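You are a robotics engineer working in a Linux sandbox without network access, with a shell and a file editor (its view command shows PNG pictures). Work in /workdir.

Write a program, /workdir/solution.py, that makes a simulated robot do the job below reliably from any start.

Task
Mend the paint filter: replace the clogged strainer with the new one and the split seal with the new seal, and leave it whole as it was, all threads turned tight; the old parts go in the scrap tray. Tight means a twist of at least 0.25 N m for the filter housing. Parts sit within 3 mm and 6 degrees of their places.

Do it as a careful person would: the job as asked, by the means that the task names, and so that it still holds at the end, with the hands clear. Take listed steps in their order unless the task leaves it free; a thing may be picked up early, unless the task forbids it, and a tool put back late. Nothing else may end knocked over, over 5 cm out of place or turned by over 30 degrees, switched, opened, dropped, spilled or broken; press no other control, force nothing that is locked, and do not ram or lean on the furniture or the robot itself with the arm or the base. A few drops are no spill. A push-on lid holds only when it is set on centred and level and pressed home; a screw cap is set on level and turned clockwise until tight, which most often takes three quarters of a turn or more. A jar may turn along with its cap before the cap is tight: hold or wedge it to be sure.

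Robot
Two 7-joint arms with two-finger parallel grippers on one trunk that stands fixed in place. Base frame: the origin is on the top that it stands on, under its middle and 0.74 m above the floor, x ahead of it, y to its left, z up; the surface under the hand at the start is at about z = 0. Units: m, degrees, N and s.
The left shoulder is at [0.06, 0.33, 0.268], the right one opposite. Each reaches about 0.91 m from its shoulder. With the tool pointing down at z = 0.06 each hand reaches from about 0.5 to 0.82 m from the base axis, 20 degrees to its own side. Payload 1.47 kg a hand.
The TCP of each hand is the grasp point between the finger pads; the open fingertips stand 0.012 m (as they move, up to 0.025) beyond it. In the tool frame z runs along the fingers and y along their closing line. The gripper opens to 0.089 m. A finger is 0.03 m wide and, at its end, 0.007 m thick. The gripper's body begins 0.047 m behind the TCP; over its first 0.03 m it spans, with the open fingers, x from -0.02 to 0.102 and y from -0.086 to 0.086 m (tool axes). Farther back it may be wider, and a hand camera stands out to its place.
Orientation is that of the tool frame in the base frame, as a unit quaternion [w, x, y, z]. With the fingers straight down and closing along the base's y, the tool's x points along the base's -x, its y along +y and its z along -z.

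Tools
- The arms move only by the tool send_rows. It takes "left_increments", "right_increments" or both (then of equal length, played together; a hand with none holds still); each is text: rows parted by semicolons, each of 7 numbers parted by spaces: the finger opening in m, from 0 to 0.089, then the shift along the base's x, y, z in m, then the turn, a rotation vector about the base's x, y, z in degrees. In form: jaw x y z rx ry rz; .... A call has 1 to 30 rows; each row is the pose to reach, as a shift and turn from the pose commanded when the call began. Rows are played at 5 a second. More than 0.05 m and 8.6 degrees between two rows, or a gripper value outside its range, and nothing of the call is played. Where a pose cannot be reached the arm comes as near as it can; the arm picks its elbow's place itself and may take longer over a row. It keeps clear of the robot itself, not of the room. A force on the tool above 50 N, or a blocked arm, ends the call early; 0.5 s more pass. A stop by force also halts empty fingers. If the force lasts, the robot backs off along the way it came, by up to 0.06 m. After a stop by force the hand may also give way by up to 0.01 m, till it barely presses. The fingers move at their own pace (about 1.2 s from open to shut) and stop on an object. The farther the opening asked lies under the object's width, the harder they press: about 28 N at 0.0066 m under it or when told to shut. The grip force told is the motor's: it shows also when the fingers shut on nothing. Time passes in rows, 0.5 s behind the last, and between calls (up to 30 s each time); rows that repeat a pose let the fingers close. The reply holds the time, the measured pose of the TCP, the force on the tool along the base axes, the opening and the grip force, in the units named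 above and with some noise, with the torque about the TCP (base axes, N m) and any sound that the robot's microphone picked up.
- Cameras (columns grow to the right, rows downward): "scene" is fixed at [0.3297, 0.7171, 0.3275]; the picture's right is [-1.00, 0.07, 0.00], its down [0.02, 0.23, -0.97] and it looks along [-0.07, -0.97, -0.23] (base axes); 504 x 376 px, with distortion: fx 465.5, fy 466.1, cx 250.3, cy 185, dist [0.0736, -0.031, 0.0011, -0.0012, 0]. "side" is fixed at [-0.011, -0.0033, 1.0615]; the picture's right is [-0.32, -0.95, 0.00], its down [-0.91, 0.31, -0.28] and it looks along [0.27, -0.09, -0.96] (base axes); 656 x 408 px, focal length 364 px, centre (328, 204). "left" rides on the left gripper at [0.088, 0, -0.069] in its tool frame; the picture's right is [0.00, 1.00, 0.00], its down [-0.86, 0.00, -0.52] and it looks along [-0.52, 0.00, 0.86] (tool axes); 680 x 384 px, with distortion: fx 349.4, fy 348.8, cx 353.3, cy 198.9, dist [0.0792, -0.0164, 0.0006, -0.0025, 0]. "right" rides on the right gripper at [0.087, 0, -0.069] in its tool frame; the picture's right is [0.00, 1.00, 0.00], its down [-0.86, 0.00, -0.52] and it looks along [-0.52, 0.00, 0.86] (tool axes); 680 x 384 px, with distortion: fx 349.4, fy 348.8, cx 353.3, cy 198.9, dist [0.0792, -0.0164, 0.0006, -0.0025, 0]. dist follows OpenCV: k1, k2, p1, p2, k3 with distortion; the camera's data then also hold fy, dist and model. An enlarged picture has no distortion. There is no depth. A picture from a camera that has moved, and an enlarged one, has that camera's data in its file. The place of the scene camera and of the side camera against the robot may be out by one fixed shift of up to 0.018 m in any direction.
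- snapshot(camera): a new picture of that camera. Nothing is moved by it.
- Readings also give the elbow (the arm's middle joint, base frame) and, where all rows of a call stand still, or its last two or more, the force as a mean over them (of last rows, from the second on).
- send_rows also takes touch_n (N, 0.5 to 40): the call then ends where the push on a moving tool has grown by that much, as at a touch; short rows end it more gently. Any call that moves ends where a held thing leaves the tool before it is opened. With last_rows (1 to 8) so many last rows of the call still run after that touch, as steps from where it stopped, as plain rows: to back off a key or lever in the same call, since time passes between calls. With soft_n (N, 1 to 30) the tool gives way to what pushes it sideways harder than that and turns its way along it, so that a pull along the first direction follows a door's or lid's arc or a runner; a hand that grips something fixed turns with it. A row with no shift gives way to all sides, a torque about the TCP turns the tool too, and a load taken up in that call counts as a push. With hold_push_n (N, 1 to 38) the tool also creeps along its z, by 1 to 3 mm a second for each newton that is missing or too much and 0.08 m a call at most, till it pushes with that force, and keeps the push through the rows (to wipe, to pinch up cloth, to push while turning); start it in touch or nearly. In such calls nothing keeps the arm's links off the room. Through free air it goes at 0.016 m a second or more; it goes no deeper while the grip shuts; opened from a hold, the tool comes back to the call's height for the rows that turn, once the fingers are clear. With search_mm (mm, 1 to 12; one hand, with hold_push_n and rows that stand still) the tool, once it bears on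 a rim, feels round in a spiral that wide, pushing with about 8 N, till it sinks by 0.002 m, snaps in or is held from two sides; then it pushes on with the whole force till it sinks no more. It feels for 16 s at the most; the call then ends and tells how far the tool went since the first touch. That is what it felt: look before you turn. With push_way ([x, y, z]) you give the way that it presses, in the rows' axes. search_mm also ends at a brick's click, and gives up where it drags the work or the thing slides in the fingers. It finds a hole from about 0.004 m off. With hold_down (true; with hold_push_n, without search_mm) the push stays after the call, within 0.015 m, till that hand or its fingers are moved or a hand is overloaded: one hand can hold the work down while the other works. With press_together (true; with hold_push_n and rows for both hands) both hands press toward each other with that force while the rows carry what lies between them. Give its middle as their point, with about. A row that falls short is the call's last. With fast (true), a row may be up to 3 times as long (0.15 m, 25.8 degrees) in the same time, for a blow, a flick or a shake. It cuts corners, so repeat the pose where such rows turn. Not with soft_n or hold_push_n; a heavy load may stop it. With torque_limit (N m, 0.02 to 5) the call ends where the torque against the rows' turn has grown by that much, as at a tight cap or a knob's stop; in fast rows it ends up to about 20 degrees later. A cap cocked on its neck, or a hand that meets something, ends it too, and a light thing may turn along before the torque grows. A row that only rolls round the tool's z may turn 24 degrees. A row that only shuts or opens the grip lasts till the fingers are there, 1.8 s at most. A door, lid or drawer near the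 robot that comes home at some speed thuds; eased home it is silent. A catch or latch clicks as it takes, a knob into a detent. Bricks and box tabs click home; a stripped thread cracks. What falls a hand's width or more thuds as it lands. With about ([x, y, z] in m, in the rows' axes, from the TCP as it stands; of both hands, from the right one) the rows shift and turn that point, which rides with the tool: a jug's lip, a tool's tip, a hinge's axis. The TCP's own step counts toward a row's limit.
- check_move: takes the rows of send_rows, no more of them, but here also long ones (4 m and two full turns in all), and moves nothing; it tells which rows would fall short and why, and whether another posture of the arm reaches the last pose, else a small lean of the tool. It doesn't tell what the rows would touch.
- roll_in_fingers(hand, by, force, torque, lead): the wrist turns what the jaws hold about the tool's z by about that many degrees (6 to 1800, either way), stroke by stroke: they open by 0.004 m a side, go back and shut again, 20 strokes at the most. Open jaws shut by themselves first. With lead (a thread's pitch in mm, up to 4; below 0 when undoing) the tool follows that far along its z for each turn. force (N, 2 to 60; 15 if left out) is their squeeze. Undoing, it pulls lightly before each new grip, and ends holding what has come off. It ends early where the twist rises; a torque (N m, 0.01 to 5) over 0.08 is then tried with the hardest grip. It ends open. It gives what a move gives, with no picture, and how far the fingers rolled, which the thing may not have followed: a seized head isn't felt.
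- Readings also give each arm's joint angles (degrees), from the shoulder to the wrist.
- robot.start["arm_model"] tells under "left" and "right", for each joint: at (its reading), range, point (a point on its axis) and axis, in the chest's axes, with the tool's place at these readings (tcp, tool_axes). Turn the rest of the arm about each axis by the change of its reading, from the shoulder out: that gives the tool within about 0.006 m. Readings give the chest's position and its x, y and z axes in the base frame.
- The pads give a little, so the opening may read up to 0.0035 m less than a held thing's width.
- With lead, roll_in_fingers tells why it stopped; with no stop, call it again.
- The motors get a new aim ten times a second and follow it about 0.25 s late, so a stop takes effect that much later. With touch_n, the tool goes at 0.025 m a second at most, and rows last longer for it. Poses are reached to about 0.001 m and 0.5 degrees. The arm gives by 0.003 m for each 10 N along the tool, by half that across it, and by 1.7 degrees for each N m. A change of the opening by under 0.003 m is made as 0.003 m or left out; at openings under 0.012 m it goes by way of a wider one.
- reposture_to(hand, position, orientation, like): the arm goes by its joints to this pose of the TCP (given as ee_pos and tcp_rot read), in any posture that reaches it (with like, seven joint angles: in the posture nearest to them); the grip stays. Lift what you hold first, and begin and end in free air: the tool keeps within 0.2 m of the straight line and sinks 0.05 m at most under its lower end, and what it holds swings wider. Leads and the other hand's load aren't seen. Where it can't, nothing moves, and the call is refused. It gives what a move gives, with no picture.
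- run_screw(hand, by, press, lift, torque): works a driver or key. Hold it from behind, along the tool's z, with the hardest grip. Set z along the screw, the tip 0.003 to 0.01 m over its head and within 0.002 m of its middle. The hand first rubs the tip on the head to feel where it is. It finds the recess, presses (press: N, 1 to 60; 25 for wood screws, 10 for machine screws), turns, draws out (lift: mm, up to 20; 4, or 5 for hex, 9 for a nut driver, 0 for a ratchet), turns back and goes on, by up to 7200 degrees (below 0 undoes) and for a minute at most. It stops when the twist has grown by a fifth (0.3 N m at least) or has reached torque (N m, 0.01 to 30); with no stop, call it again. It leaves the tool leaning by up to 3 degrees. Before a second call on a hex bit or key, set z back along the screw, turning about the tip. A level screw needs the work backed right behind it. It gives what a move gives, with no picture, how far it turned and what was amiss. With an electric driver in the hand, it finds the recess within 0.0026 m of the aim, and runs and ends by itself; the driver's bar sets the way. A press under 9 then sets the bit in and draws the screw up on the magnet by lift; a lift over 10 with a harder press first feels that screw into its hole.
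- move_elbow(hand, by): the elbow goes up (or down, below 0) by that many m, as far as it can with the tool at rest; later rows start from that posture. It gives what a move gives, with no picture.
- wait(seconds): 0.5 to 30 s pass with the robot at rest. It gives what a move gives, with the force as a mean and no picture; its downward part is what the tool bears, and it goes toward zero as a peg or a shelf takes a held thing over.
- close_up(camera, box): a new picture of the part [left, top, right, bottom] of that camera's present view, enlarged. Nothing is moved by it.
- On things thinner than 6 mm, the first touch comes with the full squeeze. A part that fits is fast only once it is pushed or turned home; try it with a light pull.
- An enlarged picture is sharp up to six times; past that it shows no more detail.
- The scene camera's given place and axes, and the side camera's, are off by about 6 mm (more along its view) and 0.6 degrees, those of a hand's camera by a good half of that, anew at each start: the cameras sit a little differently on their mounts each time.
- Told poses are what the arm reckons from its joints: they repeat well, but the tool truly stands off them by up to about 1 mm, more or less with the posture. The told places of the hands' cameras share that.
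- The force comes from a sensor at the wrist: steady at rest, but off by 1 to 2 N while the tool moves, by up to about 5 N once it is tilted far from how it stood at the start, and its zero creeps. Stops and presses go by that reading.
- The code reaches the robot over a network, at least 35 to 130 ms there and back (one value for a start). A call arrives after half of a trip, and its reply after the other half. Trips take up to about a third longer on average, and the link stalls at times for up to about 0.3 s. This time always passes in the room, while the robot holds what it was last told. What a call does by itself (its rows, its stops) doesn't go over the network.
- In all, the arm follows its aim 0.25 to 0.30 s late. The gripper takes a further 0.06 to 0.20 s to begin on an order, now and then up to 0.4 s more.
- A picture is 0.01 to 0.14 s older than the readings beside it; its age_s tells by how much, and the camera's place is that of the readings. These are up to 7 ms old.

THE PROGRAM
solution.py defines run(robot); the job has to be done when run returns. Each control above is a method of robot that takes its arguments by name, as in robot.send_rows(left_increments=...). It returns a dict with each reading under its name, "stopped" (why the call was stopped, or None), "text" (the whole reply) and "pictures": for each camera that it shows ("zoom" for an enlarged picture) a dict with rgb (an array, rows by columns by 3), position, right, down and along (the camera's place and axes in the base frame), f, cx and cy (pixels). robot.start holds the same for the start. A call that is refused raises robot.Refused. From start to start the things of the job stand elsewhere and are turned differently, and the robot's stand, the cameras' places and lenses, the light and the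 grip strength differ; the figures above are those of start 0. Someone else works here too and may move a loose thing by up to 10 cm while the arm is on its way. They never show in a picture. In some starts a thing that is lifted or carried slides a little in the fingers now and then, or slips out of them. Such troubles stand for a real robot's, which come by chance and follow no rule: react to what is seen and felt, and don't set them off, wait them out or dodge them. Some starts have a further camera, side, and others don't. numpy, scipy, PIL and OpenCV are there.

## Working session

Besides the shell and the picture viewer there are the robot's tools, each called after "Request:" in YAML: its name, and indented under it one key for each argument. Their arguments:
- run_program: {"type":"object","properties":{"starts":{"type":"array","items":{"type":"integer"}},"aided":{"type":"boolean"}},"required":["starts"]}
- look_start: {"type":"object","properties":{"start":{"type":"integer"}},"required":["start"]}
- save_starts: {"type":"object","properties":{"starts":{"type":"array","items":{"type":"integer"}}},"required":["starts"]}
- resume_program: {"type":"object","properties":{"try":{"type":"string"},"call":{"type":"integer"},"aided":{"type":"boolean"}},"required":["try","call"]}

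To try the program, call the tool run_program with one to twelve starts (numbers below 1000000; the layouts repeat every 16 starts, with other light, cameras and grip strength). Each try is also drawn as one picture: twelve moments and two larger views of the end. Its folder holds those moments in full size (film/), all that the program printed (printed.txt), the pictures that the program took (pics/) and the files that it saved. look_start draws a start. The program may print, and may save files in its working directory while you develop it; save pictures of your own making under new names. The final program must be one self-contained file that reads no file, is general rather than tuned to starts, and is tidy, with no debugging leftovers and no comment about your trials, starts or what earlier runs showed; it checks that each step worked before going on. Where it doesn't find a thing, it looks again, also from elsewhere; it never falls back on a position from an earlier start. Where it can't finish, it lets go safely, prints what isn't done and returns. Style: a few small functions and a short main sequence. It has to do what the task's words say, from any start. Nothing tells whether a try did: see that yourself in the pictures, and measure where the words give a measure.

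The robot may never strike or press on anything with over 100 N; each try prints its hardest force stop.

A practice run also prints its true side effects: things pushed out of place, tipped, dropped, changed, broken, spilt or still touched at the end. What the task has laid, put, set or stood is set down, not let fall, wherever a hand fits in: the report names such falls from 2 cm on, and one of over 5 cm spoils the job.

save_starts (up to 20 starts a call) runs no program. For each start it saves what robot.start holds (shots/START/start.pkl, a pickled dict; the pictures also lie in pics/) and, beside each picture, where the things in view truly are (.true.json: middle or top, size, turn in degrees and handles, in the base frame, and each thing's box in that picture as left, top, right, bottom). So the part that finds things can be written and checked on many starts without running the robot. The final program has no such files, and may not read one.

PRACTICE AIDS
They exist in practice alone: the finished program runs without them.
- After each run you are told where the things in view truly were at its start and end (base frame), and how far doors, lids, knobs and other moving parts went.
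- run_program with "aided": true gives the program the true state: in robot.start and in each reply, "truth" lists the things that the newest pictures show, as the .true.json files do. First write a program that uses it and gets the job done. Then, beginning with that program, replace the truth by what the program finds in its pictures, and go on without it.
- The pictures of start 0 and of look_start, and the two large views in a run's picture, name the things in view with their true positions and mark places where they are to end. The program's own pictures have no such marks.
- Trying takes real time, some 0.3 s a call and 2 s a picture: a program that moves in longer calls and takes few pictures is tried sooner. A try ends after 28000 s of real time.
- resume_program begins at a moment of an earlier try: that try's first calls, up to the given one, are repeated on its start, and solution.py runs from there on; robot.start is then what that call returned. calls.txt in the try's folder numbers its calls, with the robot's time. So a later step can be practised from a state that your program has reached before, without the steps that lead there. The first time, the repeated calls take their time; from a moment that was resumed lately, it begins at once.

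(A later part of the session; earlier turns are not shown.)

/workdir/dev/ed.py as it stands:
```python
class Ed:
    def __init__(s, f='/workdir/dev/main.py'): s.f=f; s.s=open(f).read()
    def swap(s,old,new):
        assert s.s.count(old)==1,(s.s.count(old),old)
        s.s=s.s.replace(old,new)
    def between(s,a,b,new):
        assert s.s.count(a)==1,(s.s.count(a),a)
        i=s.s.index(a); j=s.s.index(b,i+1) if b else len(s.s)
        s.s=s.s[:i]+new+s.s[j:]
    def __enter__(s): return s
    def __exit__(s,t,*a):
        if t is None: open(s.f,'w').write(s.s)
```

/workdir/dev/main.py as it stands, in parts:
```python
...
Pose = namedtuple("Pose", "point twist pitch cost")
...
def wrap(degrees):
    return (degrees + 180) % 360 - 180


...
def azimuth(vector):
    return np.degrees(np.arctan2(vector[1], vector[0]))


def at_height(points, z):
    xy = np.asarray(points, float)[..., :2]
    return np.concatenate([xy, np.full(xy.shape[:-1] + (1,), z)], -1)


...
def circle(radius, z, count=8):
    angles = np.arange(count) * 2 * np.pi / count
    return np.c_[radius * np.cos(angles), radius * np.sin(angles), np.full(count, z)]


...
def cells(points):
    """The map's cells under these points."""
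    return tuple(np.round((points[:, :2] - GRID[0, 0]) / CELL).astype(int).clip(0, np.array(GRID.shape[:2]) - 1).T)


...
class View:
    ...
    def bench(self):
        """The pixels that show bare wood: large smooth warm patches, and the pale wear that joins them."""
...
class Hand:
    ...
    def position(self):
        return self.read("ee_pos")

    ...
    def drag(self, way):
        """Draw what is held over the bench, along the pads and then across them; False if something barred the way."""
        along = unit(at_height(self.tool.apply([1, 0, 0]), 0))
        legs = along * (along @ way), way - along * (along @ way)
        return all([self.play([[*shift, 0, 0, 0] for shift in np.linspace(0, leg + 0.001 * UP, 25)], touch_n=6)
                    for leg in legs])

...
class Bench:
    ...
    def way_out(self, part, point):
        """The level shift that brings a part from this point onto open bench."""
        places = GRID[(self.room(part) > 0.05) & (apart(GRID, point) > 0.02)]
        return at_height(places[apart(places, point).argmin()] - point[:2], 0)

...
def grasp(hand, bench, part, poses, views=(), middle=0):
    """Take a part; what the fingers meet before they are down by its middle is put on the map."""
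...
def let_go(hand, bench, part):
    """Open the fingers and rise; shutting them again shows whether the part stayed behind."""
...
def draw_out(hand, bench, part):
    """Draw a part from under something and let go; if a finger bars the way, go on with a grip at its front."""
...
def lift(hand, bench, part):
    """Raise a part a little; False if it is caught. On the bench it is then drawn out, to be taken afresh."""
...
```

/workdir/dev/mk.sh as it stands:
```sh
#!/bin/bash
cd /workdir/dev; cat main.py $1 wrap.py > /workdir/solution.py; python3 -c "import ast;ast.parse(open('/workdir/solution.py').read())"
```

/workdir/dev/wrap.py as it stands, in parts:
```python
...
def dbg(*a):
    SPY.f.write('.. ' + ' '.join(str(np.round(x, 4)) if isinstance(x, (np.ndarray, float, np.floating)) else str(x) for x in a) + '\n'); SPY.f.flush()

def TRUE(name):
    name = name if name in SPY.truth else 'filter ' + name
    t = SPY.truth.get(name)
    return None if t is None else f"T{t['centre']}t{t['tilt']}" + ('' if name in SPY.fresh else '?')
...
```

```bash
cd /workdir; for r in 038_start120 039_start120; do echo == $r; grep -E "^(\.\.|>>)|touch_n|, [346]\] p=" runs/$r/log.txt | grep -vE "cand|  pose |^.. far|detour" | sed -E 's/0\.00000/0/g; s/ +/ /g; s/ q=\[[^]]*\]//; s/; the commanded.*//; s/the force on the tool changed.*/TOUCH/' | cut -c1-200 | grep -vE "^#.*/(28|11|5|6)', 6\].*g=0\.[0-9] $"; done
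```

```text
== 038_start120
.. tray [0.543 0.208 0. ] 147 0.9017
.. locate new seal guess [0.4497 0.0158 0. ] None 3 T[0.414, -0.074, 0.005]t0
.. near new seal 0.7198 [ 0.4149 -0.0733 0.0045] 0.0 0.0 T[0.414, -0.074, 0.005]t0
.. grasp new seal True off [1.4284 0.0873 0.8 ] F [-0.5298 -2.106 -2.4928]
.. caught new seal [ 0.4174 -0.0746 0.027 ]
#58 t=525.0 send_rows ['0 -0.01779 0.02015 0.00100 0 0 0 /25', 6] p=[0.4125, -0.0695, 0.0251] F=[1.4, 2.2, 0.8] Tz=0.06 gap=0.0516 g=27.6 stopped in row 8 (left hand): TOUCH
>> MOVED new seal [0.417, -0.074, 0.007] -> [0.412, -0.069, 0.005] yaw -161.0->-161.0
#59 t=526.7 send_rows ['0 -0.03461 -0.03055 0.00100 0 0 0 /25', 6] p=[0.4126, -0.0697, 0.025] F=[1.2, 1.6, 0.6] Tz=0.04 gap=0.0516 g=27.3 stopped in row 5 (left hand): TOUCH
.. barred [ 0.4126 -0.0697 0.025 ] [-0.0476 -0.0153 0. ] T[0.413, -0.069, 0.005]t0
.. let go new seal True [ 0.4126 -0.0697 0. ]
#67 t=548.4 send_rows ['0.06100 -0.00012 0.00013 -0.04820 0 0 0.16330 /11', 6] p=[0.401, -0.0736, 0.0541] F=[-0.6, -0.4, 0.7] Tz=0.0 gap=0.0603 g=0.1 stopped in row 8 (left hand): TOUCH
.. grasp new seal False off [-0.1757 -0.2279 27.1 ] F [ 0.7138 -0.0637 -0.7046]
.. near new seal 0.6951 [ 0.4126 -0.0689 0.0045] 0.0 0.0 T[0.412, -0.07, 0.005]t0
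.. grasp new seal True off [ 0.4513 -0.2244 1. ] F [ 0.3943 0.605 -3.5012]
.. caught new seal [ 0.4137 -0.0699 0.0248]
#97 t=610.7 send_rows ['0 -0.01284 0.01447 0.00100 0 0 0 /25', 6] p=[0.4009, -0.0545, 0.0253] F=[0.2, -0.5, 0.1] Tz=-0.01 gap=0.0513 g=27.2 
#98 t=612.3 send_rows ['0 -0.05586 -0.04957 0.00100 0 0 0 /25', 6] p=[0.3994, -0.0562, 0.0253] F=[0.7, 0.6, 0.0] Tz=0.01 gap=0.0513 g=27.6 stopped in row 5 (left hand): TOUCH
.. barred [ 0.3994 -0.0562 0.0253] [-0.0544 -0.0488 0. ] T[0.4, -0.057, 0.005]t0
.. let go new seal True [ 0.3994 -0.0562 0. ]
.. grasp new seal True off [0.0326 0.3131 1.3 ] F [ 0.4097 -0.3039 -0.1995]
#109 t=643.5 send_rows ['0 -0.05423 -0.04899 0.00100 0 0 0 /25', 6] p=[0.3364, -0.1131, 0.0261] F=[0.0, -0.7, -0.1] Tz=-0.02 gap=0.0513 g=27.0 
#110 t=649.1 send_rows ['0 -0.00017 0.00019 0.00100 0 0 0 /25', 6] p=[0.3365, -0.1128, 0.0272] F=[0.1, -0.5, 0.0] Tz=-0.02 gap=0.0513 g=26.8 
.. let go new seal True [ 0.3365 -0.1128 0. ]
.. near new seal 1.2945 [ 0.3451 -0.1045 0.0045] 0.0 0.0 T[0.345, -0.105, 0.005]t0
.. grasp new seal True off [-0.0303 -0.1323 -0.3 ] F [-0.6813 -0.1583 -0.202 ]
#144 t=722.9 send_rows ['0 -0.00040 0.00090 -0.11420 0.06323 0.09559 0.18617 /24', 4] p=[0.3759, 0.0936, 0.1096] F=[0.2, -0.4, -0.1] Tz=-0.02 gap=0.0513 g=26.8 
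#145 t=728.8 send_rows ['0 -0.00040 -0.00110 -0.04132 0.06323 0.09559 -0.22706 /28', 3] p=[0.3748, 0.0922, 0.0748] F=[-0.2, -0.5, 0.7] Tz=-0.02 gap=0.0513 g=27.3 stopped in row 26 (left hand): TOUCH
.. touch new seal 0.0
.. let go new seal True [0.3755 0.0925 0.051 ]
== 039_start120
.. tray [0.543 0.208 0. ] 147 0.9017
.. locate new seal guess [ 0.4238 -0.0634 0. ] [ 0.4268 -0.055 0. ] 3 T[0.427, -0.056, 0.005]t0
.. grasp new seal True off [-0.3 0.5 -0.4] F [-0.8753 -0.2088 -0.2006]
.. caught new seal [ 0.4268 -0.0549 0.0237]
#20 t=598.6 send_rows ['0 0.00345 -0.01387 0.00100 0 0 0 /25', 6] p=[0.4305, -0.0686, 0.0241] F=[-0.1, -0.6, 0.3] Tz=-0.02 gap=0.0516 g=27.4 
>> MOVED new seal [0.427, -0.056, 0.005] -> [0.431, -0.07, 0.005] yaw -159.0->-159.0
#21 t=600.4 send_rows ['0 -0.06525 -0.01623 0.00100 0 0 0 /25', 6] p=[0.4245, -0.0705, 0.0252] F=[0.7, -0.2, 0.0] Tz=0.0 gap=0.0516 g=27.0 stopped in row 6 (left hand): TOUCH
.. barred [ 0.4245 -0.0705 0.0252] [-0.0595 -0.0145 0. ] T[0.425, -0.072, 0.006]t1
.. let go new seal True [ 0.4245 -0.0705 0. ]
#29 t=625.7 send_rows ['0.06100 -0.00056 -0.00024 -0.04980 -0.09971 -0.46161 0.25916 /11', 6] p=[0.4126, -0.0736, 0.0561] F=[-0.2, -0.3, 0.8] Tz=-0.01 gap=0.0609 g=0.2 stopped in row 7 (left hand): TO
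.. grasp new seal False off [-0.2412 -0.2588 32.4 ] F [ 0.2183 -0.2858 -0.8004]
.. near new seal 0.5862 [ 0.425 -0.0714 0.0045] 0.0 0.0 T[0.425, -0.072, 0.005]t0
.. grasp new seal True off [0.3335 0.0432 0.2 ] F [-0.5961 0.3815 -0.2984]
.. caught new seal [ 0.4253 -0.0711 0.0238]
#59 t=684.4 send_rows ['0 -0.00158 0.00723 0.00100 0 0 0 /25', 6] p=[0.4233, -0.0645, 0.025] F=[-0.1, -0.6, -0.2] Tz=-0.02 gap=0.0513 g=27.1 
#60 t=686.0 send_rows ['0 -0.07372 -0.01613 0.00100 0 0 0 /25', 6] p=[0.4212, -0.0636, 0.0248] F=[1.0, -0.1, -0.4] Tz=0.01 gap=0.0513 g=28.1 stopped in row 5 (left hand): TOUCH
.. barred [ 0.4212 -0.0636 0.0248] [-0.0712 -0.0164 0. ] T[0.421, -0.064, 0.006]t0
.. let go new seal True [ 0.4212 -0.0636 0. ]
#68 t=710.9 send_rows ['0.06100 0.00021 -0.00039 -0.04950 -0.04383 -0.35957 0.37370 /11', 6] p=[0.4097, -0.0666, 0.0561] F=[0.4, -0.4, 1.0] Tz=-0.01 gap=0.0603 g=0.4 stopped in row 8 (left hand): TOUC
.. grasp new seal False off [ 0.1938 -0.3065 32.3 ] F [-0.2136 -0.5232 -1.0003]
.. near new seal 0.6286 [ 0.4215 -0.064 0.0045] 0.0 0.0 T[0.421, -0.065, 0.005]t0
.. grasp new seal True off [0.1501 0.118 0. ] F [-0.3036 0.4447 0.1003]
.. caught new seal [ 0.4215 -0.0637 0.024 ]
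#98 t=771.6 send_rows ['0 0.00197 -0.00890 0.00100 0 0 0 /25', 6] p=[0.425, -0.0711, 0.0249] F=[2.8, 2.3, 0.2] Tz=0.07 gap=0.0513 g=27.3 
#99 t=772.9 send_rows ['0 -0.07847 -0.01740 0.00100 0 0 0 /25', 6] p=[0.4252, -0.0718, 0.0247] F=[1.8, 0.0, -0.8] Tz=0.01 gap=0.0513 g=27.1 stopped in row 4 (left hand): TOUCH
.. barred [ 0.4252 -0.0718 0.0247] [-0.0802 -0.0182 0. ] T[0.425, -0.073, 0.006]t1
.. let go new seal True [ 0.4252 -0.0718 0. ]
#107 t=794.5 send_rows ['0.06100 -0.00040 0.00034 -0.04940 -0.04527 0.22467 0.41308 /11', 6] p=[0.4134, -0.0754, 0.0562] F=[-0.5, -0.4, 0.6] Tz=-0.03 gap=0.0609 g=0.1 stopped in row 8 (left hand): TOU
.. grasp new seal False off [-0.0975 -0.9443 32.2 ] F [-0.6185 0.1716 -0.5983]
.. near new seal 0.5794 [ 0.4251 -0.0724 0.0045] 0.0 0.0 T[0.425, -0.073, 0.005]t0
.. grasp new seal True off [2.5304 0.628 0.4 ] F [-0.7105 2.7739 0.103 ]
.. caught new seal [ 0.4275 -0.073 0.0261]
#137 t=856.1 send_rows ['0 0.00074 -0.01870 0.00100 0 0 0 /25', 6] p=[0.4278, -0.0823, 0.025] F=[4.0, -1.8, -1.6] Tz=-0.06 gap=0.0513 g=27.3 stopped in row 17 (left hand): TOUCH
#138 t=857.4 send_rows ['0 -0.08324 -0.00330 0.00100 0 0 0 /25', 6] p=[0.4278, -0.0823, 0.0248] F=[2.1, -0.7, -1.0] Tz=-0.04 gap=0.0513 g=27.7 stopped in row 4 (left hand): TOUCH
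.. barred [ 0.4278 -0.0823 0.0248] [-0.0828 -0.0127 0. ] T[0.428, -0.083, 0.005]t0
.. let go new seal True [ 0.4278 -0.0823 0. ]
#146 t=882.4 send_rows ['0.06100 -0.00086 -0.00022 -0.04820 -0.17030 -0.37664 -0.16679 /11', 6] p=[0.4162, -0.0847, 0.0561] F=[-0.3, 0.2, 1.6] Tz=-0.04 gap=0.0609 g=0.1 stopped in row 8 (left hand): T
.. grasp new seal False off [ 0.2613 -0.5807 30. ] F [ 0.2146 0.2867 -1.6005]
.. near new seal 0.5133 [ 0.4282 -0.0822 0.0045] 0.0 0.0 T[0.428, -0.083, 0.005]t0
.. grasp new seal True off [-0.0207 -0.2253 0.5 ] F [-0.2832 -0.5091 0.4008]
.. caught new seal [ 0.4288 -0.0828 0.0247]
#176 t=939.4 send_rows ['0 0.00154 -0.04937 0.00100 0 0 0 /25', 6] p=[0.4291, -0.107, 0.0245] F=[0.0, -0.2, -0.2] Tz=-0.04 gap=0.0513 g=27.0 stopped in row 16 (left hand): TOUCH
#177 t=940.8 send_rows ['0 0.06966 0.00217 0.00100 0 0 0 /25', 6] p=[0.4303, -0.106, 0.0251] F=[-0.8, 0.6, 0.3] Tz=-0.07 gap=0.0513 g=27.1 stopped in row 4 (left hand): TOUCH
.. barred [ 0.4303 -0.106 0.0251] [ 0.0647 -0.034 0. ] T[0.43, -0.106, 0.005]t0
.. let go new seal True [ 0.4303 -0.106 0. ]
#186 t=963.9 send_rows ['0.06100 0.00012 0.00032 -0.04940 -0.09555 0.13084 0.22322 /11', 6] p=[0.4409, -0.1116, 0.0557] F=[0.1, -0.6, 0.7] Tz=-0.02 gap=0.0612 g=0.3 stopped in row 8 (left hand): TOUCH
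.. grasp new seal False off [-2.26e-02 -1.78e-02 3.10e+01] F [ 0.2799 0.5376 -0.7019]
.. near new seal 0.6497 [ 0.4304 -0.1054 0.0045] 0.0 0.0 T[0.43, -0.106, 0.005]t0
.. grasp new seal True off [ 0.1659 -0.2949 0.5 ] F [-0.938 0.4664 -1.8981]
.. caught new seal [ 0.4306 -0.1062 0.0244]
#217 t=1028.2 send_rows ['0 -0.00281 -0.01652 0.00100 0 0 0 /25', 6] p=[0.4286, -0.1159, 0.0247] F=[-0.3, -0.3, -0.3] Tz=-0.03 gap=0.0519 g=27.5 stopped in row 19 (left hand): TOUCH
#218 t=1029.6 send_rows ['0 0.07221 -0.01228 0.00100 0 0 0 /25', 6] p=[0.4287, -0.1158, 0.0248] F=[-0.6, -0.2, -0.1] Tz=-0.04 gap=0.0519 g=27.9 stopped in row 4 (left hand): TOUCH
.. barred [ 0.4287 -0.1158 0.0248] [ 0.0713 -0.0192 0. ] T[0.429, -0.117, 0.005]t0
.. let go new seal True [ 0.4287 -0.1158 0. ]
#228 t=1057.4 send_rows ['0.06100 0.00049 -0.00042 -0.04880 -0.08700 0.13675 -0.00132 /11', 6] p=[0.4411, -0.1195, 0.056] F=[0.0, -0.6, 0.7] Tz=-0.01 gap=0.0609 g=0.0 stopped in row 8 (left hand): TOU
.. grasp new seal False off [ 0.8128 -0.5797 31.6 ] F [-0.2539 -0.5409 -0.7021]
.. near new seal 0.6662 [ 0.4285 -0.1154 0.0045] 0.0 0.0 T[0.429, -0.117, 0.005]t0
.. grasp new seal True off [-0.199 0.118 0.2 ] F [-0.5166 0.3041 0.301 ]
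.. caught new seal [ 0.4284 -0.1152 0.0239]
#260 t=1119.6 send_rows ['0 0.00671 0.01139 0.00100 0 0 0 /25', 6] p=[0.4346, -0.1038, 0.0249] F=[0.0, -0.7, -0.5] Tz=-0.02 gap=0.0513 g=27.3 
#261 t=1121.7 send_rows ['0 0.06989 -0.04119 0.00100 0 0 0 /25', 6] p=[0.4462, -0.1107, 0.0249] F=[-0.2, 0.3, -0.1] Tz=-0.04 gap=0.0513 g=27.2 stopped in row 7 (left hand): TOUCH
.. barred [ 0.4462 -0.1107 0.0249] [ 0.0588 -0.0343 0. ] T[0.446, -0.111, 0.006]t1
.. let go new seal True [ 0.4462 -0.1107 0. ]
.. grasp new seal True off [-0.7653 0.1465 0.7 ] F [0.5722 0.5937 0.3 ]
#273 t=1154.3 send_rows ['0 0.05901 -0.03394 0.00100 0 0 0 /25', 6] p=[0.5152, -0.1505, 0.0255] F=[0.3, -0.6, -0.4] Tz=-0.03 gap=0.0507 g=26.2 
#274 t=1159.9 send_rows ['0 -0.00021 -0.00036 0.00100 0 0 0 /25', 6] p=[0.5154, -0.1505, 0.0258] F=[0.1, -0.8, -0.3] Tz=-0.02 gap=0.0507 g=26.6 
.. let go new seal True [ 0.5154 -0.1505 0. ]
.. near new seal 1.2311 [ 0.5042 -0.1441 0.0045] 0.0 0.0 T[0.505, -0.145, 0.005]t0
.. grasp new seal True off [ 0.1539 -0.03 0.5 ] F [0.5808 0.4372 0.1073]
#312 t=1242.3 send_rows ['0 -0.00020 -0.00040 -0.11350 -0.00697 -0.11440 -0.09047 /24', 4] p=[0.3755, 0.0921, 0.1105] F=[0.2, -0.8, -0.3] Tz=-0.02 gap=0.0516 g=26.9 
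#313 t=1248.3 send_rows ['0 0 0.00040 -0.04079 -0.00697 -0.11441 -0.20488 /28', 3] p=[0.3756, 0.0924, 0.0752] F=[0.0, -0.6, 0.1] Tz=-0.02 gap=0.0516 g=27.0 stopped in row 27 (left hand): TOUCH
.. touch new seal 0.4
.. let go new seal True [0.3755 0.0925 0.051 ]
```

```bash
cd /workdir/dev; python3 - <<'EOF'
from ed import Ed
with Ed() as e:
    e.between('    def way_out(self','    def free_spots','''    def ways_out(self, part, point):
        """Level shifts that might bring a part from this point onto open bench, each with a cost: least for room."""
        room = ndimage.gaussian_filter(self.room(part), 1)
        return [(way, -20 * room[cells(point + np.linspace(0, way, 15))].mean()) for way in circle(0.04, 0, 36)]

''')
    e.between('def draw_out(','def lift(','''def draw_out(hand, bench, part):
    """Draw a part from under something and let go; if a finger bars the way, go on with a grip at its front."""
    z = hand.position[2]
    if not hand.drag(min(bench.ways_out(part, hand.position), key=lambda way: way[1])[0]):
        middle = at_height(hand.position, z)
        poses = [Pose(middle + 0.3 * way, wrap(azimuth(way) + turn - azimuth(middle[:2] - hand.base)), 0, cost)
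                 for way, cost in bench.ways_out(part, middle) for turn in (0, 180)]
        dbg('barred', hand.position, TRUE(part.name))
        let_go(hand, bench, part)
        if not grasp(hand, bench, part, poses):
            return
        hand.drag(3 * at_height(hand.position - middle, 0))
    let_go(hand, bench, part)


''')
EOF
./mk.sh res120.py; cat > /tmp/dr.sh <<'EOF'
cd /workdir; for r in "$@"; do echo == $r; grep -E "^(\.\.|>> S)|/25', 6\] p=" runs/$r/log.txt | grep -vE "cand|  pose |^.. far|detour|tray|let go .* True" | sed -E 's/0\.00000/0/g; s/ +/ /g; s/ F=.* q=\[[^]]*\]//; s/ F \[.*//; s/stopped in.*/TOUCH/; s/ t=[0-9.]+ send_rows//' | cut -c1-150; done
EOF
chmod +x /tmp/dr.sh
```

```text
(no output)
```

Request:
resume_program:
  try: "036_start120"
  call: 289
  aided: true

```text
start 120: the program ran to its end; ended at 2016 s after 621 calls; force stops 0; side effects: none; picture: runs/040_start120/film.png
truly, at the start (base frame, m): new seal middle [0.45, 0.015, 0.005], turned -160.0 degrees; new strainer middle [0.423, 0.266, 0.035], turned 136.0 degrees; filter housing middle [0.375, 0.092, 0.117], turned -135.0 degrees; split seal middle [0.375, 0.092, 0.056], turned -135.0 degrees; scrap tray top [0.541, 0.207, 0.004], turned -31.0 degrees
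truly, at the end (base frame, m): filter core middle [0.259, -0.11, 0.048], turned -163.0 degrees; new seal middle [0.42, -0.047, 0.005], turned -165.0 degrees; new strainer middle [0.423, 0.266, 0.035], turned 136.0 degrees; filter retainer middle [0.279, 0.23, 0.011], turned -123.0 degrees; filter housing middle [0.22, 0.01, 0.057], turned -51.0 degrees; clogged strainer middle [0.6, 0.209, 0.039], turned 169.0 degrees; split seal middle [0.512, 0.224, 0.009], turned -1.0 degrees; scrap tray top [0.541, 0.207, 0.004], turned -31.0 degrees; scrap tray middle [0.541, 0.207, 0.018], turned -31.0 degrees; leaflet middle [0.712, 0.062, 0.133], turned -133.0 degrees
Stopped the new seal could not be put in its place
```

Request:
resume_program:
  try: "036_start120"
  call: 213
  aided: true

```text
start 120: the program ran to its end; ended at 1266 s after 378 calls; force stops 0; side effects: none; picture: runs/041_start120/film.png
truly, at the start (base frame, m): new seal middle [0.45, 0.015, 0.005], turned -160.0 degrees; new strainer middle [0.423, 0.266, 0.035], turned 136.0 degrees; filter housing middle [0.375, 0.092, 0.117], turned -135.0 degrees; split seal middle [0.375, 0.092, 0.056], turned -135.0 degrees; scrap tray top [0.541, 0.207, 0.004], turned -31.0 degrees
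truly, at the end (base frame, m): filter core middle [0.26, -0.11, 0.048], turned -163.0 degrees; new seal middle [0.376, 0.092, 0.056], turned 163.0 degrees; new strainer middle [0.423, 0.266, 0.035], turned 136.0 degrees; filter retainer middle [0.279, 0.23, 0.011], turned -123.0 degrees; filter housing middle [0.22, 0.01, 0.057], turned -51.0 degrees; clogged strainer middle [0.6, 0.209, 0.039], turned 169.0 degrees; split seal middle [0.512, 0.224, 0.009], turned -1.0 degrees; scrap tray top [0.541, 0.207, 0.004], turned -31.0 degrees; scrap tray middle [0.541, 0.207, 0.018], turned -31.0 degrees; leaflet middle [0.712, 0.062, 0.133], turned -133.0 degrees
```

Request:
resume_program:
  try: "036_start120"
  call: 374
  aided: true

```text
start 120: the program ran to its end; ended at 1586 s after 379 calls; force stops 0; side effects: none; picture: runs/042_start120/film.png
truly, at the start (base frame, m): new seal middle [0.45, 0.015, 0.005], turned -160.0 degrees; new strainer middle [0.423, 0.266, 0.035], turned 136.0 degrees; filter housing middle [0.375, 0.092, 0.117], turned -135.0 degrees; split seal middle [0.375, 0.092, 0.056], turned -135.0 degrees; scrap tray top [0.541, 0.207, 0.004], turned -31.0 degrees
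truly, at the end (base frame, m): filter core middle [0.259, -0.11, 0.048], turned -163.0 degrees; new seal middle [0.375, 0.092, 0.056], turned 178.0 degrees; new strainer middle [0.423, 0.266, 0.035], turned 136.0 degrees; filter retainer middle [0.279, 0.23, 0.011], turned -123.0 degrees; filter housing middle [0.22, 0.01, 0.057], turned -51.0 degrees; clogged strainer middle [0.6, 0.209, 0.039], turned 169.0 degrees; split seal middle [0.512, 0.224, 0.009], turned -1.0 degrees; scrap tray top [0.541, 0.207, 0.004], turned -31.0 degrees; scrap tray middle [0.541, 0.207, 0.018], turned -31.0 degrees; leaflet middle [0.712, 0.062, 0.133], turned -133.0 degrees
```

```bash
/tmp/dr.sh 040_start120 041_start120 042_start120
```

```text
== 040_start120
.. locate new seal guess [ 0.4238 -0.0634 0. ] [ 0.4268 -0.0554 0. ] 3 T[0.427, -0.056, 0.005]t0
.. grasp new seal True off [-0.5 -0.3 0.2]
.. caught new seal [ 0.4265 -0.0563 0.024 ]
#20 ['0 0.00265 -0.01112 0.00100 0 0 0 /25', 6] p=[0.4286, -0.0677, 0.0254] 
#21 ['0 -0.03729 -0.00888 0.00100 0 0 0 /25', 6] p=[0.4236, -0.0681, 0.0256] TOUCH
.. barred [ 0.4236 -0.0681 0.0256] T[0.424, -0.069, 0.006]t0
.. grasp new seal True off [-0.1958 0.1237 -0.1 ]
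#32 ['0 -0.01257 0.03432 0.00100 0 0 0 /25', 6] p=[0.4062, -0.0233, 0.0252] 
#33 ['0 -0.00033 -0.00012 0.00100 0 0 0 /25', 6] p=[0.4056, -0.0227, 0.0259] 
.. near new seal 0.6687 [ 0.4113 -0.0339 0.0045] 0.0 0.0 T[0.411, -0.035, 0.005]t0
.. grasp new seal True off [ 0.184 -0.322 0.4 ]
.. caught new seal [ 0.4118 -0.0345 0.0243]
#66 ['0 0.00713 -0.01614 0.00100 0 0 0 /25', 6] p=[0.4195, -0.0512, 0.0252] 
#67 ['0 -0.03284 -0.01450 0.00100 0 0 0 /25', 6] p=[0.4072, -0.0557, 0.0255] TOUCH
.. barred [ 0.4072 -0.0557 0.0255] T[0.407, -0.056, 0.006]t0
.. grasp new seal False off [ 0.2923 -1. 31.7 ]
.. near new seal 0.6118 [ 0.4075 -0.0556 0.0045] 0.0 0.0 T[0.407, -0.056, 0.005]t0
.. grasp new seal True off [0.797 0.176 1. ]
.. caught new seal [ 0.4077 -0.0553 0.0246]
#105 ['0 0.00210 -0.00522 0.00100 0 0 0 /25', 6] p=[0.4109, -0.0584, 0.0256] TOUCH
#106 ['0 -0.03674 -0.01478 0.00100 0 0 0 /25', 6] p=[0.4106, -0.0583, 0.0257] TOUCH
.. barred [ 0.4106 -0.0583 0.0257] T[0.411, -0.059, 0.006]t0
.. grasp new seal True off [0.2 0.6077 0.4 ]
#117 ['0 -0.01878 0.03220 0.00100 0 0 0 /25', 6] p=[0.3858, -0.0153, 0.0253] 
#118 ['0 0.00138 0.00080 0.00100 0 0 0 /25', 6] p=[0.3868, -0.0146, 0.0259] 
.. near new seal 0.6702 [ 0.3939 -0.0253 0.0045] 0.0 0.0 T[0.394, -0.026, 0.005]t0
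.. grasp new seal True off [-0.092 0.0588 -0.1 ]
.. caught new seal [ 0.3941 -0.0253 0.0236]
#151 ['0 0.01027 -0.00517 0.00100 0 0 0 /25', 6] p=[0.4042, -0.0304, 0.0243] 
#152 ['0 -0.01722 -0.03422 0.00100 0 0 0 /25', 6] p=[0.3972, -0.0458, 0.0246] TOUCH
.. barred [ 0.3972 -0.0458 0.0246] T[0.397, -0.046, 0.006]t0
.. grasp new seal True off [1.0923 0.8 0.7 ]
#163 ['0 -0.02957 0.01759 0.00100 0 0 0 /25', 6] p=[0.3856, -0.0365, 0.0246] TOUCH
#164 ['0 0.00167 0.00281 0.00100 0 0 0 /25', 6] p=[0.3858, -0.0356, 0.0252] 
.. near new seal 0.6382 [ 0.3968 -0.0407 0.0045] 0.0 0.0 T[0.396, -0.042, 0.005]t0
.. grasp new seal True off [-0.5523 -0.3148 0.5 ]
.. caught new seal [ 0.3966 -0.041 0.0243]
#197 ['0 -0.00145 0.00076 0.00100 0 0 0 /25', 6] p=[0.3953, -0.041, 0.0252] 
#198 ['0 -0.01855 -0.03540 0.00100 0 0 0 /25', 6] p=[0.3937, -0.0432, 0.025] TOUCH
.. barred [ 0.3937 -0.0432 0.025 ] T[0.394, -0.043, 0.005]t0
.. grasp new seal False off [ 0.3958 0.1763 28.9 ]
.. near new seal 0.626 [ 0.3941 -0.0423 0.0045] 0.0 0.0 T[0.394, -0.043, 0.005]t0
.. grasp new seal True off [ 0.2949 -0.2949 -0.4 ]
.. caught new seal [ 0.395 -0.0432 0.0233]
#236 ['0 0.01673 -0.00904 0.00100 0 0 0 /25', 6] p=[0.4116, -0.0514, 0.0248] 
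#237 ['0 -0.01673 -0.03096 0.00100 0 0 0 /25', 6] p=[0.4086, -0.0582, 0.0243] TOUCH
.. barred [ 0.4086 -0.0582 0.0243] T[0.408, -0.058, 0.005]t0
.. grasp new seal True off [0.3925 0.1865 0. ]
#248 ['0 -0.02693 0.02308 0.00100 0 0 0 /25', 6] p=[0.3728, -0.0269, 0.0238] 
#249 ['0 0.00053 0.00062 0.00100 0 0 0 /25', 6] p=[0.3728, -0.027, 0.0248] 
.. near new seal 0.6624 [ 0.3819 -0.0332 0.0045] 0.0 0.0 T[0.382, -0.034, 0.005]t0
.. grasp new seal True off [1.0206 0.9495 0.4 ]
.. caught new seal [ 0.3829 -0.0324 0.0249]
#282 ['0 0.02188 -0.01188 0.00100 0 0 0 /25', 6] p=[0.404, -0.0445, 0.0253] 
#283 ['0 -0.01493 -0.02752 0.00100 0 0 0 /25', 6] p=[0.4011, -0.0508, 0.025] TOUCH
.. barred [ 0.4011 -0.0508 0.025 ] T[0.401, -0.051, 0.005]t0
.. grasp new seal True off [ 1.7923 2. -0.1 ]
#294 ['0 -0.02974 0.01718 0.00100 0 0 0 /25', 6] p=[0.391, -0.0414, 0.0249] TOUCH
#295 ['0 0.00394 0.00682 0.00100 0 0 0 /25', 6] p=[0.3951, -0.0347, 0.0261] 
.. near new seal 0.6717 [ 0.4066 -0.0405 0.0045] 0.0 0.0 T[0.406, -0.041, 0.005]t0
.. grasp new seal True off [ 0.0416 0.4969 -0.7 ]
.. caught new seal [ 0.4066 -0.0404 0.0233]
#328 ['0 -0.00191 0.00097 0.00100 0 0 0 /25', 6] p=[0.4046, -0.04, 0.0243] 
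#329 ['0 -0.01809 -0.03561 0.00100 0 0 0 /25', 6] p=[0.4001, -0.0493, 0.0245] TOUCH
.. barred [ 0.4001 -0.0493 0.0245] T[0.4, -0.049, 0.006]t0
.. grasp new seal True off [1.6923 1. 0.2 ]
#340 ['0 -0.02851 0.01695 0.00100 0 0 0 /25', 6] p=[0.3885, -0.0393, 0.0238] TOUCH
#341 ['0 0.00241 0.00405 0.00100 0 0 0 /25', 6] p=[0.3897, -0.0373, 0.0241] 
.. near new seal 0.6343 [ 0.4 -0.0423 0.0045] 0.0 0.0 T[0.4, -0.043, 0.005]t0
.. grasp new seal True off [-0.605 -0.2544 0.7 ]
.. caught new seal [ 0.3995 -0.0432 0.025 ]
#374 ['0 0.00526 -0.00170 0.00100 0 0 0 /25', 6] p=[0.4046, -0.0447, 0.0255] 
#375 ['0 -0.01221 -0.03769 0.00100 0 0 0 /25', 6] p=[0.4045, -0.0493, 0.0251] TOUCH
.. barred [ 0.4045 -0.0493 0.0251] T[0.404, -0.049, 0.005]t1
.. grasp new seal True off [2.4763 3.8958 1. ]
#386 ['0 -0.03103 0.01154 0.00100 0 0 0 /25', 6] p=[0.3956, -0.0413, 0.0261] TOUCH
#387 ['0 0.00463 0.01246 0.00100 0 0 0 /25', 6] p=[0.4008, -0.0289, 0.0272] 
.. near new seal 0.6587 [ 0.4099 -0.0318 0.0045] 0.0 0.0 T[0.41, -0.032, 0.005]t0
.. grasp new seal True off [-0.028 0.3338 0.5 ]
.. caught new seal [ 0.4103 -0.032 0.0244]
#420 ['0 0.00939 -0.00267 0.00100 0 0 0 /25', 6] p=[0.4165, -0.0365, 0.025] TOUCH
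#421 ['0 0.01061 0.03731 0.00100 0 0 0 /25', 6] p=[0.4156, -0.036, 0.0253] TOUCH
.. barred [ 0.4156 -0.036 0.0253] T[0.416, -0.036, 0.006]t0
.. grasp new seal True off [-0.4042 -0.2237 0.6 ]
#432 ['0 0.01202 -0.03418 0.00100 0 0 0 /25', 6] p=[0.4316, -0.0819, 0.0253] 
#433 ['0 -0.00092 -0.00032 0.00100 0 0 0 /25', 6] p=[0.4307, -0.0816, 0.0262] 
.. near new seal 0.5904 [ 0.4269 -0.0701 0.0045] 0.0 0.0 T[0.427, -0.07, 0.005]t0
.. grasp new seal True off [ 0.1547 -0.1313 0. ]
.. caught new seal [ 0.4274 -0.0705 0.0238]
#466 ['0 -0.01136 0.01804 0.00100 0 0 0 /25', 6] p=[0.416, -0.0525, 0.025] 
#467 ['0 -0.02864 -0.01804 0.00100 0 0 0 /25', 6] p=[0.4062, -0.0583, 0.0254] TOUCH
.. barred [ 0.4062 -0.0583 0.0254] T[0.406, -0.058, 0.006]t0
.. grasp new seal True off [4. 1.7923 1.6 ]
#478 ['0 0.01867 -0.03234 0.00100 0 0 0 /25', 6] p=[0.4163, -0.067, 0.0253] TOUCH
#479 ['0 0.01133 0.00654 0.00100 0 0 0 /25', 6] p=[0.4269, -0.06, 0.0259] 
.. near new seal 0.6634 [ 0.4204 -0.049 0.0045] 0.0 0.0 T[0.42, -0.049, 0.005]t0
.. grasp new seal True off [ 0.3612 -0.8444 0.5 ]
.. caught new seal [ 0.4211 -0.0498 0.0244]
#512 ['0 0.00453 -0.01041 0.00100 0 0 0 /25', 6] p=[0.4258, -0.06, 0.0248] 
#513 ['0 -0.03517 -0.01530 0.00100 0 0 0 /25', 6] p=[0.4156, -0.0641, 0.0254] TOUCH
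.. barred [ 0.4156 -0.0641 0.0254] T[0.415, -0.063, 0.006]t0
.. grasp new seal True off [-0.2958 -0.0763 0.2 ]
#524 ['0 -0.01256 0.03384 0.00100 0 0 0 /25', 6] p=[0.3993, -0.0183, 0.0259] 
#525 ['0 -0.00064 -0.00024 0.00100 0 0 0 /25', 6] p=[0.3983, -0.0186, 0.0267] 
.. near new seal 0.6653 [ 0.4023 -0.0294 0.0045] 0.0 0.0 T[0.402, -0.03, 0.005]t0
.. grasp new seal True off [0.3369 0.2436 0.2 ]
.. caught new seal [ 0.403 -0.0301 0.0243]
#558 ['0 -0.00254 0.00074 0.00100 0 0 0 /25', 6] p=[0.4, -0.0288, 0.0249] 
#559 ['0 -0.01114 -0.03833 0.00100 0 0 0 /25', 6] p=[0.3979, -0.0412, 0.0246] TOUCH
.. barred [ 0.3979 -0.0412 0.0246] T[0.398, -0.041, 0.005]t0
.. grasp new seal True off [ 0.1237 0.0042 -0.1 ]
#570 ['0 0.03427 -0.01210 0.00100 0 0 0 /25', 6] p=[0.4331, -0.054, 0.0247] TOUCH
#571 ['0 -0.00007 -0.00020 0.00100 0 0 0 /25', 6] p=[0.4334, -0.0541, 0.0256] 
.. near new seal 0.6746 [ 0.4209 -0.0496 0.0045] 0.0 0.0 T[0.421, -0.05, 0.005]t0
.. grasp new seal True off [0.1334 0.1104 0.5 ]
.. caught new seal [ 0.4213 -0.0497 0.0244]
#604 ['0 0.00249 -0.00375 0.00100 0 0 0 /25', 6] p=[0.424, -0.0543, 0.0252] 
#605 ['0 -0.03313 -0.02196 0.00100 0 0 0 /25', 6] p=[0.4099, -0.0629, 0.026] TOUCH
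.. barred [ 0.4099 -0.0629 0.026 ] T[0.41, -0.063, 0.006]t0
.. grasp new seal True off [3.3923 3.3 1. ]
#616 ['0 -0.02782 0.01616 0.00100 0 0 0 /25', 6] p=[0.403, -0.0536, 0.0254] TOUCH
#617 ['0 0.00682 0.01174 0.00100 0 0 0 /25', 6] p=[0.4097, -0.0414, 0.0263] 
>> Stopped the new seal could not be put in its place
== 041_start120
.. locate new seal guess [0.4497 0.0158 0. ] None 3 T[0.414, -0.074, 0.005]t0
.. near new seal 0.7216 [ 0.4148 -0.0735 0.0045] 0.0 0.0 T[0.414, -0.074, 0.005]t0
.. grasp new seal True off [1.0968 0.5788 0.8 ]
.. caught new seal [ 0.4174 -0.0742 0.0263]
#58 ['0 -0.00961 0.01093 0.00100 0 0 0 /25', 6] p=[0.4143, -0.0712, 0.0258] TOUCH
#59 ['0 -0.02798 -0.02461 0.00100 0 0 0 /25', 6] p=[0.4145, -0.0714, 0.0253] TOUCH
.. barred [ 0.4145 -0.0714 0.0253] T[0.415, -0.071, 0.005]t0
.. grasp new seal True off [0.7925 1.1865 0.6 ]
#70 ['0 -0.02798 0.02337 0.00100 0 0 0 /25', 6] p=[0.3988, -0.0549, 0.0269] TOUCH
#71 ['0 0.00278 0.00333 0.00100 0 0 0 /25', 6] p=[0.4003, -0.054, 0.0277] 
.. near new seal 0.656 [ 0.41 -0.0614 0.0045] 0.0 0.0 T[0.41, -0.062, 0.005]t0
.. grasp new seal True off [2.4873 1.0609 1.6 ]
.. caught new seal [ 0.4129 -0.0603 0.0255]
#104 ['0 0.00464 -0.01163 0.00100 0 0 0 /25', 6] p=[0.414, -0.062, 0.0253] TOUCH
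#105 ['0 -0.03528 -0.01409 0.00100 0 0 0 /25', 6] p=[0.4136, -0.0616, 0.0255] TOUCH
.. barred [ 0.4136 -0.0616 0.0255] T[0.414, -0.062, 0.005]t0
.. grasp new seal True off [ 0.3042 -0.2763 0.2 ]
#116 ['0 -0.01229 0.03267 0.00100 0 0 0 /25', 6] p=[0.3973, -0.0174, 0.0266] 
#117 ['0 0.00089 0.00033 0.00100 0 0 0 /25', 6] p=[0.3981, -0.0175, 0.0271] 
.. near new seal 0.6658 [ 0.4026 -0.0278 0.0045] 0.0 0.0 T[0.402, -0.029, 0.005]t0
.. grasp new seal True off [0.0093 0.0273 0.2 ]
.. caught new seal [ 0.4025 -0.0276 0.024 ]
#150 ['0 -0.00854 0.00421 0.00100 0 0 0 /25', 6] p=[0.3944, -0.0233, 0.0252] 
#151 ['0 -0.01718 -0.03485 0.00100 0 0 0 /25', 6] p=[0.388, -0.036, 0.0249] TOUCH
.. barred [ 0.388 -0.036 0.0249] T[0.388, -0.036, 0.006]t1
.. grasp new seal False off [ 0.1923 0.2 32.2 ]
.. near new seal 0.6553 [ 0.3886 -0.0358 0.0045] 0.0 0.0 T[0.388, -0.036, 0.005]t0
.. grasp new seal True off [-0.2394 0.6055 0.4 ]
.. caught new seal [ 0.3883 -0.0355 0.0244]
#189 ['0 0.00212 -0.00532 0.00100 0 0 0 /25', 6] p=[0.3911, -0.0387, 0.0253] 
#190 ['0 -0.03677 -0.01468 0.00100 0 0 0 /25', 6] p=[0.3916, -0.0391, 0.0252] TOUCH
.. barred [ 0.3916 -0.0391 0.0252] T[0.392, -0.04, 0.005]t0
.. grasp new seal True off [1.0923 0.2 0. ]
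#201 ['0 -0.02894 0.01681 0.00100 0 0 0 /25', 6] p=[0.3765, -0.0272, 0.0247] TOUCH
#202 ['0 0.00104 0.00179 0.00100 0 0 0 /25', 6] p=[0.3767, -0.0274, 0.0246] 
.. near new seal 0.6431 [ 0.387 -0.0328 0.0045] 0.0 0.0 T[0.387, -0.034, 0.005]t0
.. grasp new seal True off [ 0.294 -0.3334 0.6 ]
.. caught new seal [ 0.3877 -0.0334 0.0246]
#235 ['0 0.00463 -0.01145 0.00100 0 0 0 /25', 6] p=[0.3934, -0.0408, 0.0255] TOUCH
#236 ['0 -0.03527 -0.01426 0.00100 0 0 0 /25', 6] p=[0.3931, -0.0404, 0.0256] TOUCH
.. barred [ 0.3931 -0.0404 0.0256] T[0.393, -0.041, 0.006]t0
.. grasp new seal True off [ 0.1 0.1077 -0.1 ]
#247 ['0 -0.01834 0.03112 0.00100 0 0 0 /25', 6] p=[0.3708, -0.0014, 0.0261] TOUCH
#248 ['0 0.00064 0.00038 0.00100 0 0 0 /25', 6] p=[0.3708, -0.0014, 0.0261] 
.. near new seal 0.6565 [ 0.3774 -0.011 0.0045] 0.0 0.0 T[0.377, -0.012, 0.005]t0
.. grasp new seal True off [-0.2263 -0.2343 0.4 ]
.. caught new seal [ 0.3775 -0.0115 0.0243]
#281 ['0 0.00941 -0.02216 0.00100 0 0 0 /25', 6] p=[0.3868, -0.034, 0.0253] 
#282 ['0 -0.02941 -0.01248 0.00100 0 0 0 /25', 6] p=[0.3863, -0.0337, 0.0252] TOUCH
.. barred [ 0.3863 -0.0337 0.0252] T[0.387, -0.035, 0.005]t0
.. grasp new seal True off [0.7923 0.9 0.3 ]
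#293 ['0 -0.03052 0.01773 0.00100 0 0 0 /25', 6] p=[0.3732, -0.0234, 0.0245] TOUCH
#294 ['0 0.00172 0.00297 0.00100 0 0 0 /25', 6] p=[0.3732, -0.0224, 0.0244] 
.. near new seal 0.6344 [ 0.3849 -0.0282 0.0045] 0.0 0.0 T[0.385, -0.029, 0.005]t0
.. grasp new seal True off [-0.3536 0.0275 0.4 ]
.. caught new seal [ 0.3851 -0.0288 0.0245]
#327 ['0 -0.01322 0.00703 0.00100 0 0 0 /25', 6] p=[0.3725, -0.0217, 0.0252] 
#328 ['0 -0.01742 -0.03274 0.00100 0 0 0 /25', 6] p=[0.3725, -0.0217, 0.0252] TOUCH
.. barred [ 0.3725 -0.0217 0.0252] T[0.373, -0.022, 0.005]t0
.. grasp new seal True off [-1.3075 0.7135 0.1 ]
#339 ['0 -0.02946 -0.02355 0.00100 0 0 0 /25', 6] p=[0.3342, -0.0523, 0.0255] 
#340 ['0 -0.00204 0.00255 0.00100 0 0 0 /25', 6] p=[0.3329, -0.0497, 0.0261] 
.. near new seal 1.2934 [ 0.3427 -0.0414 0.0045] 0.0 0.0 T[0.343, -0.042, 0.005]t0
.. grasp new seal True off [-0.0253 -0.3451 0.4 ]
.. touch new seal 0.3
== 042_start120
.. locate new seal guess [ 0.4173 -0.0509 0. ] [ 0.4219 -0.0447 0. ] 3 T[0.422, -0.045, 0.005]t0
.. grasp new seal True off [ 0. -0.1 1.1]
.. caught new seal [ 0.4224 -0.045 0.0247]
#19 ['0 0.00116 -0.00260 0.00100 0 0 0 /25', 6] p=[0.4237, -0.0484, 0.0265] 
#20 ['0 0.03643 0.01628 0.00100 0 0 0 /25', 6] p=[0.4296, -0.0457, 0.0258] TOUCH
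.. barred [ 0.4296 -0.0457 0.0258] T[0.43, -0.046, 0.006]t0
.. grasp new seal False off [ 0.5237 -0.9042 30.8 ]
.. near new seal 0.6217 [ 0.4296 -0.0459 0.0045] 0.0 0.0 T[0.43, -0.046, 0.005]t0
.. grasp new seal True off [ 0.0043 -0.455 0.3 ]
.. caught new seal [ 0.4299 -0.0465 0.0241]
#61 ['0 0.00130 -0.00285 0.00100 0 0 0 /25', 6] p=[0.4313, -0.0488, 0.0248] 
#62 ['0 0.03629 0.01653 0.00100 0 0 0 /25', 6] p=[0.4328, -0.0487, 0.0257] TOUCH
.. barred [ 0.4328 -0.0487 0.0257] T[0.433, -0.049, 0.006]t0
.. grasp new seal True off [0.1865 0.4925 0.1 ]
#74 ['0 0.02249 -0.02710 0.00100 0 0 0 /25', 6] p=[0.4455, -0.0634, 0.0244] TOUCH
#75 ['0 0.00121 0.00100 0.00100 0 0 0 /25', 6] p=[0.4469, -0.0625, 0.025] 
.. near new seal 0.6135 [ 0.4388 -0.0529 0.0045] 0.0 0.0 T[0.439, -0.053, 0.005]t0
.. grasp new seal True off [ 0.1461 -0.2601 0.5 ]
.. caught new seal [ 0.4395 -0.0536 0.0244]
#110 ['0 -0.00197 0.00281 0.00100 0 0 0 /25', 6] p=[0.4369, -0.05, 0.0252] 
#111 ['0 0.03261 0.02290 0.00100 0 0 0 /25', 6] p=[0.4397, -0.0492, 0.0251] TOUCH
.. barred [ 0.4397 -0.0492 0.0251] T[0.44, -0.049, 0.006]t0
.. grasp new seal True off [-4.1 -3.2923 1.2 ]
#124 ['0 -0.01680 0.02910 0.00100 0 0 0 /25', 6] p=[0.4294, -0.0418, 0.0257] TOUCH
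#125 ['0 -0.01350 -0.00780 0.00100 0 0 0 /25', 6] p=[0.4156, -0.0502, 0.0269] 
.. near new seal 0.6522 [ 0.422 -0.0596 0.0045] 0.0 0.0 T[0.422, -0.061, 0.005]t0
.. grasp new seal True off [0.4927 0.0107 0.1 ]
.. caught new seal [ 0.4225 -0.0599 0.024 ]
#158 ['0 0.00458 -0.01087 0.00100 0 0 0 /25', 6] p=[0.4275, -0.0707, 0.025] 
#159 ['0 -0.03522 -0.01484 0.00100 0 0 0 /25', 6] p=[0.4224, -0.0727, 0.0254] TOUCH
.. barred [ 0.4224 -0.0727 0.0254] T[0.423, -0.073, 0.006]t0
.. grasp new seal True off [-0.2 -0.1923 0.5 ]
#170 ['0 -0.01804 0.03093 0.00100 0 0 0 /25', 6] p=[0.3983, -0.0317, 0.0251] 
#171 ['0 -0.00056 -0.00033 0.00100 0 0 0 /25', 6] p=[0.3985, -0.0318, 0.0261] 
.. near new seal 0.6755 [ 0.4043 -0.0421 0.0045] 0.0 0.0 T[0.404, -0.043, 0.005]t0
.. grasp new seal True off [0.219 0.9326 0.7 ]
.. caught new seal [ 0.4049 -0.0419 0.0246]
#204 ['0 -0.00757 0.00397 0.00100 0 0 0 /25', 6] p=[0.3972, -0.0376, 0.0256] 
#205 ['0 -0.01814 -0.03461 0.00100 0 0 0 /25', 6] p=[0.3941, -0.0438, 0.0251] TOUCH
.. barred [ 0.3941 -0.0438 0.0251] T[0.395, -0.044, 0.005]t0
.. grasp new seal False off [ 0.7923 -0.2 31.2 ]
.. near new seal 0.6292 [ 0.3947 -0.0432 0.0045] 0.0 0.0 T[0.394, -0.044, 0.005]t0
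.. grasp new seal True off [1.2879 0.2001 0.8 ]
.. caught new seal [ 0.3969 -0.0437 0.027 ]
#243 ['0 0.00217 -0.00550 0.00100 0 0 0 /25', 6] p=[0.3985, -0.0452, 0.0258] TOUCH
#244 ['0 -0.03681 -0.01450 0.00100 0 0 0 /25', 6] p=[0.3987, -0.0452, 0.0255] TOUCH
.. barred [ 0.3987 -0.0452 0.0255] T[0.399, -0.046, 0.005]t1
.. grasp new seal False off [-0.3823 -0.0838 28.7 ]
.. near new seal 0.6293 [ 0.3995 -0.0455 0.0045] 0.0 0.0 T[0.399, -0.046, 0.005]t0
.. grasp new seal True off [ 0.6892 0.1683 -0.3 ]
.. caught new seal [ 0.4011 -0.0458 0.0237]
#282 ['0 -0.00318 0.00781 0.00100 0 0 0 /25', 6] p=[0.3983, -0.0373, 0.0243] 
#283 ['0 -0.03621 -0.01476 0.00100 0 0 0 /25', 6] p=[0.3926, -0.0396, 0.0251] TOUCH
.. barred [ 0.3926 -0.0396 0.0251] T[0.393, -0.04, 0.006]t0
.. grasp new seal True off [ 0.8923 -0.2 -0.3 ]
#294 ['0 -0.02887 0.01677 0.00100 0 0 0 /25', 6] p=[0.3787, -0.0293, 0.0237] TOUCH
#295 ['0 0.00037 0.00063 0.00100 0 0 0 /25', 6] p=[0.3791, -0.0297, 0.0238] 
.. near new seal 0.638 [ 0.3886 -0.0349 0.0045] 0.0 0.0 T[0.388, -0.036, 0.005]t0
.. grasp new seal True off [ 1.0528 -0.2459 0.5 ]
.. caught new seal [ 0.3896 -0.0354 0.0246]
#328 ['0 -0.01888 0.00994 0.00100 0 0 0 /25', 6] p=[0.3774, -0.0267, 0.0252] TOUCH
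#329 ['0 -0.01576 -0.02994 0.00100 0 0 0 /25', 6] p=[0.3775, -0.0268, 0.0251] TOUCH
.. barred [ 0.3775 -0.0268 0.0251] T[0.377, -0.027, 0.005]t0
.. grasp new seal True off [0.2135 0.0925 0.3 ]
#340 ['0 -0.02340 -0.02651 0.00100 0 0 0 /25', 6] p=[0.3467, -0.0629, 0.0261] 
#341 ['0 0.00090 -0.00079 0.00100 0 0 0 /25', 6] p=[0.348, -0.0629, 0.0269] 
.. near new seal 1.2942 [ 0.3561 -0.0545 0.0045] 0.0 0.0 T[0.356, -0.055, 0.005]t0
.. grasp new seal True off [ 0.2105 0.1946 -0.1 ]
.. touch new seal -0.1
```

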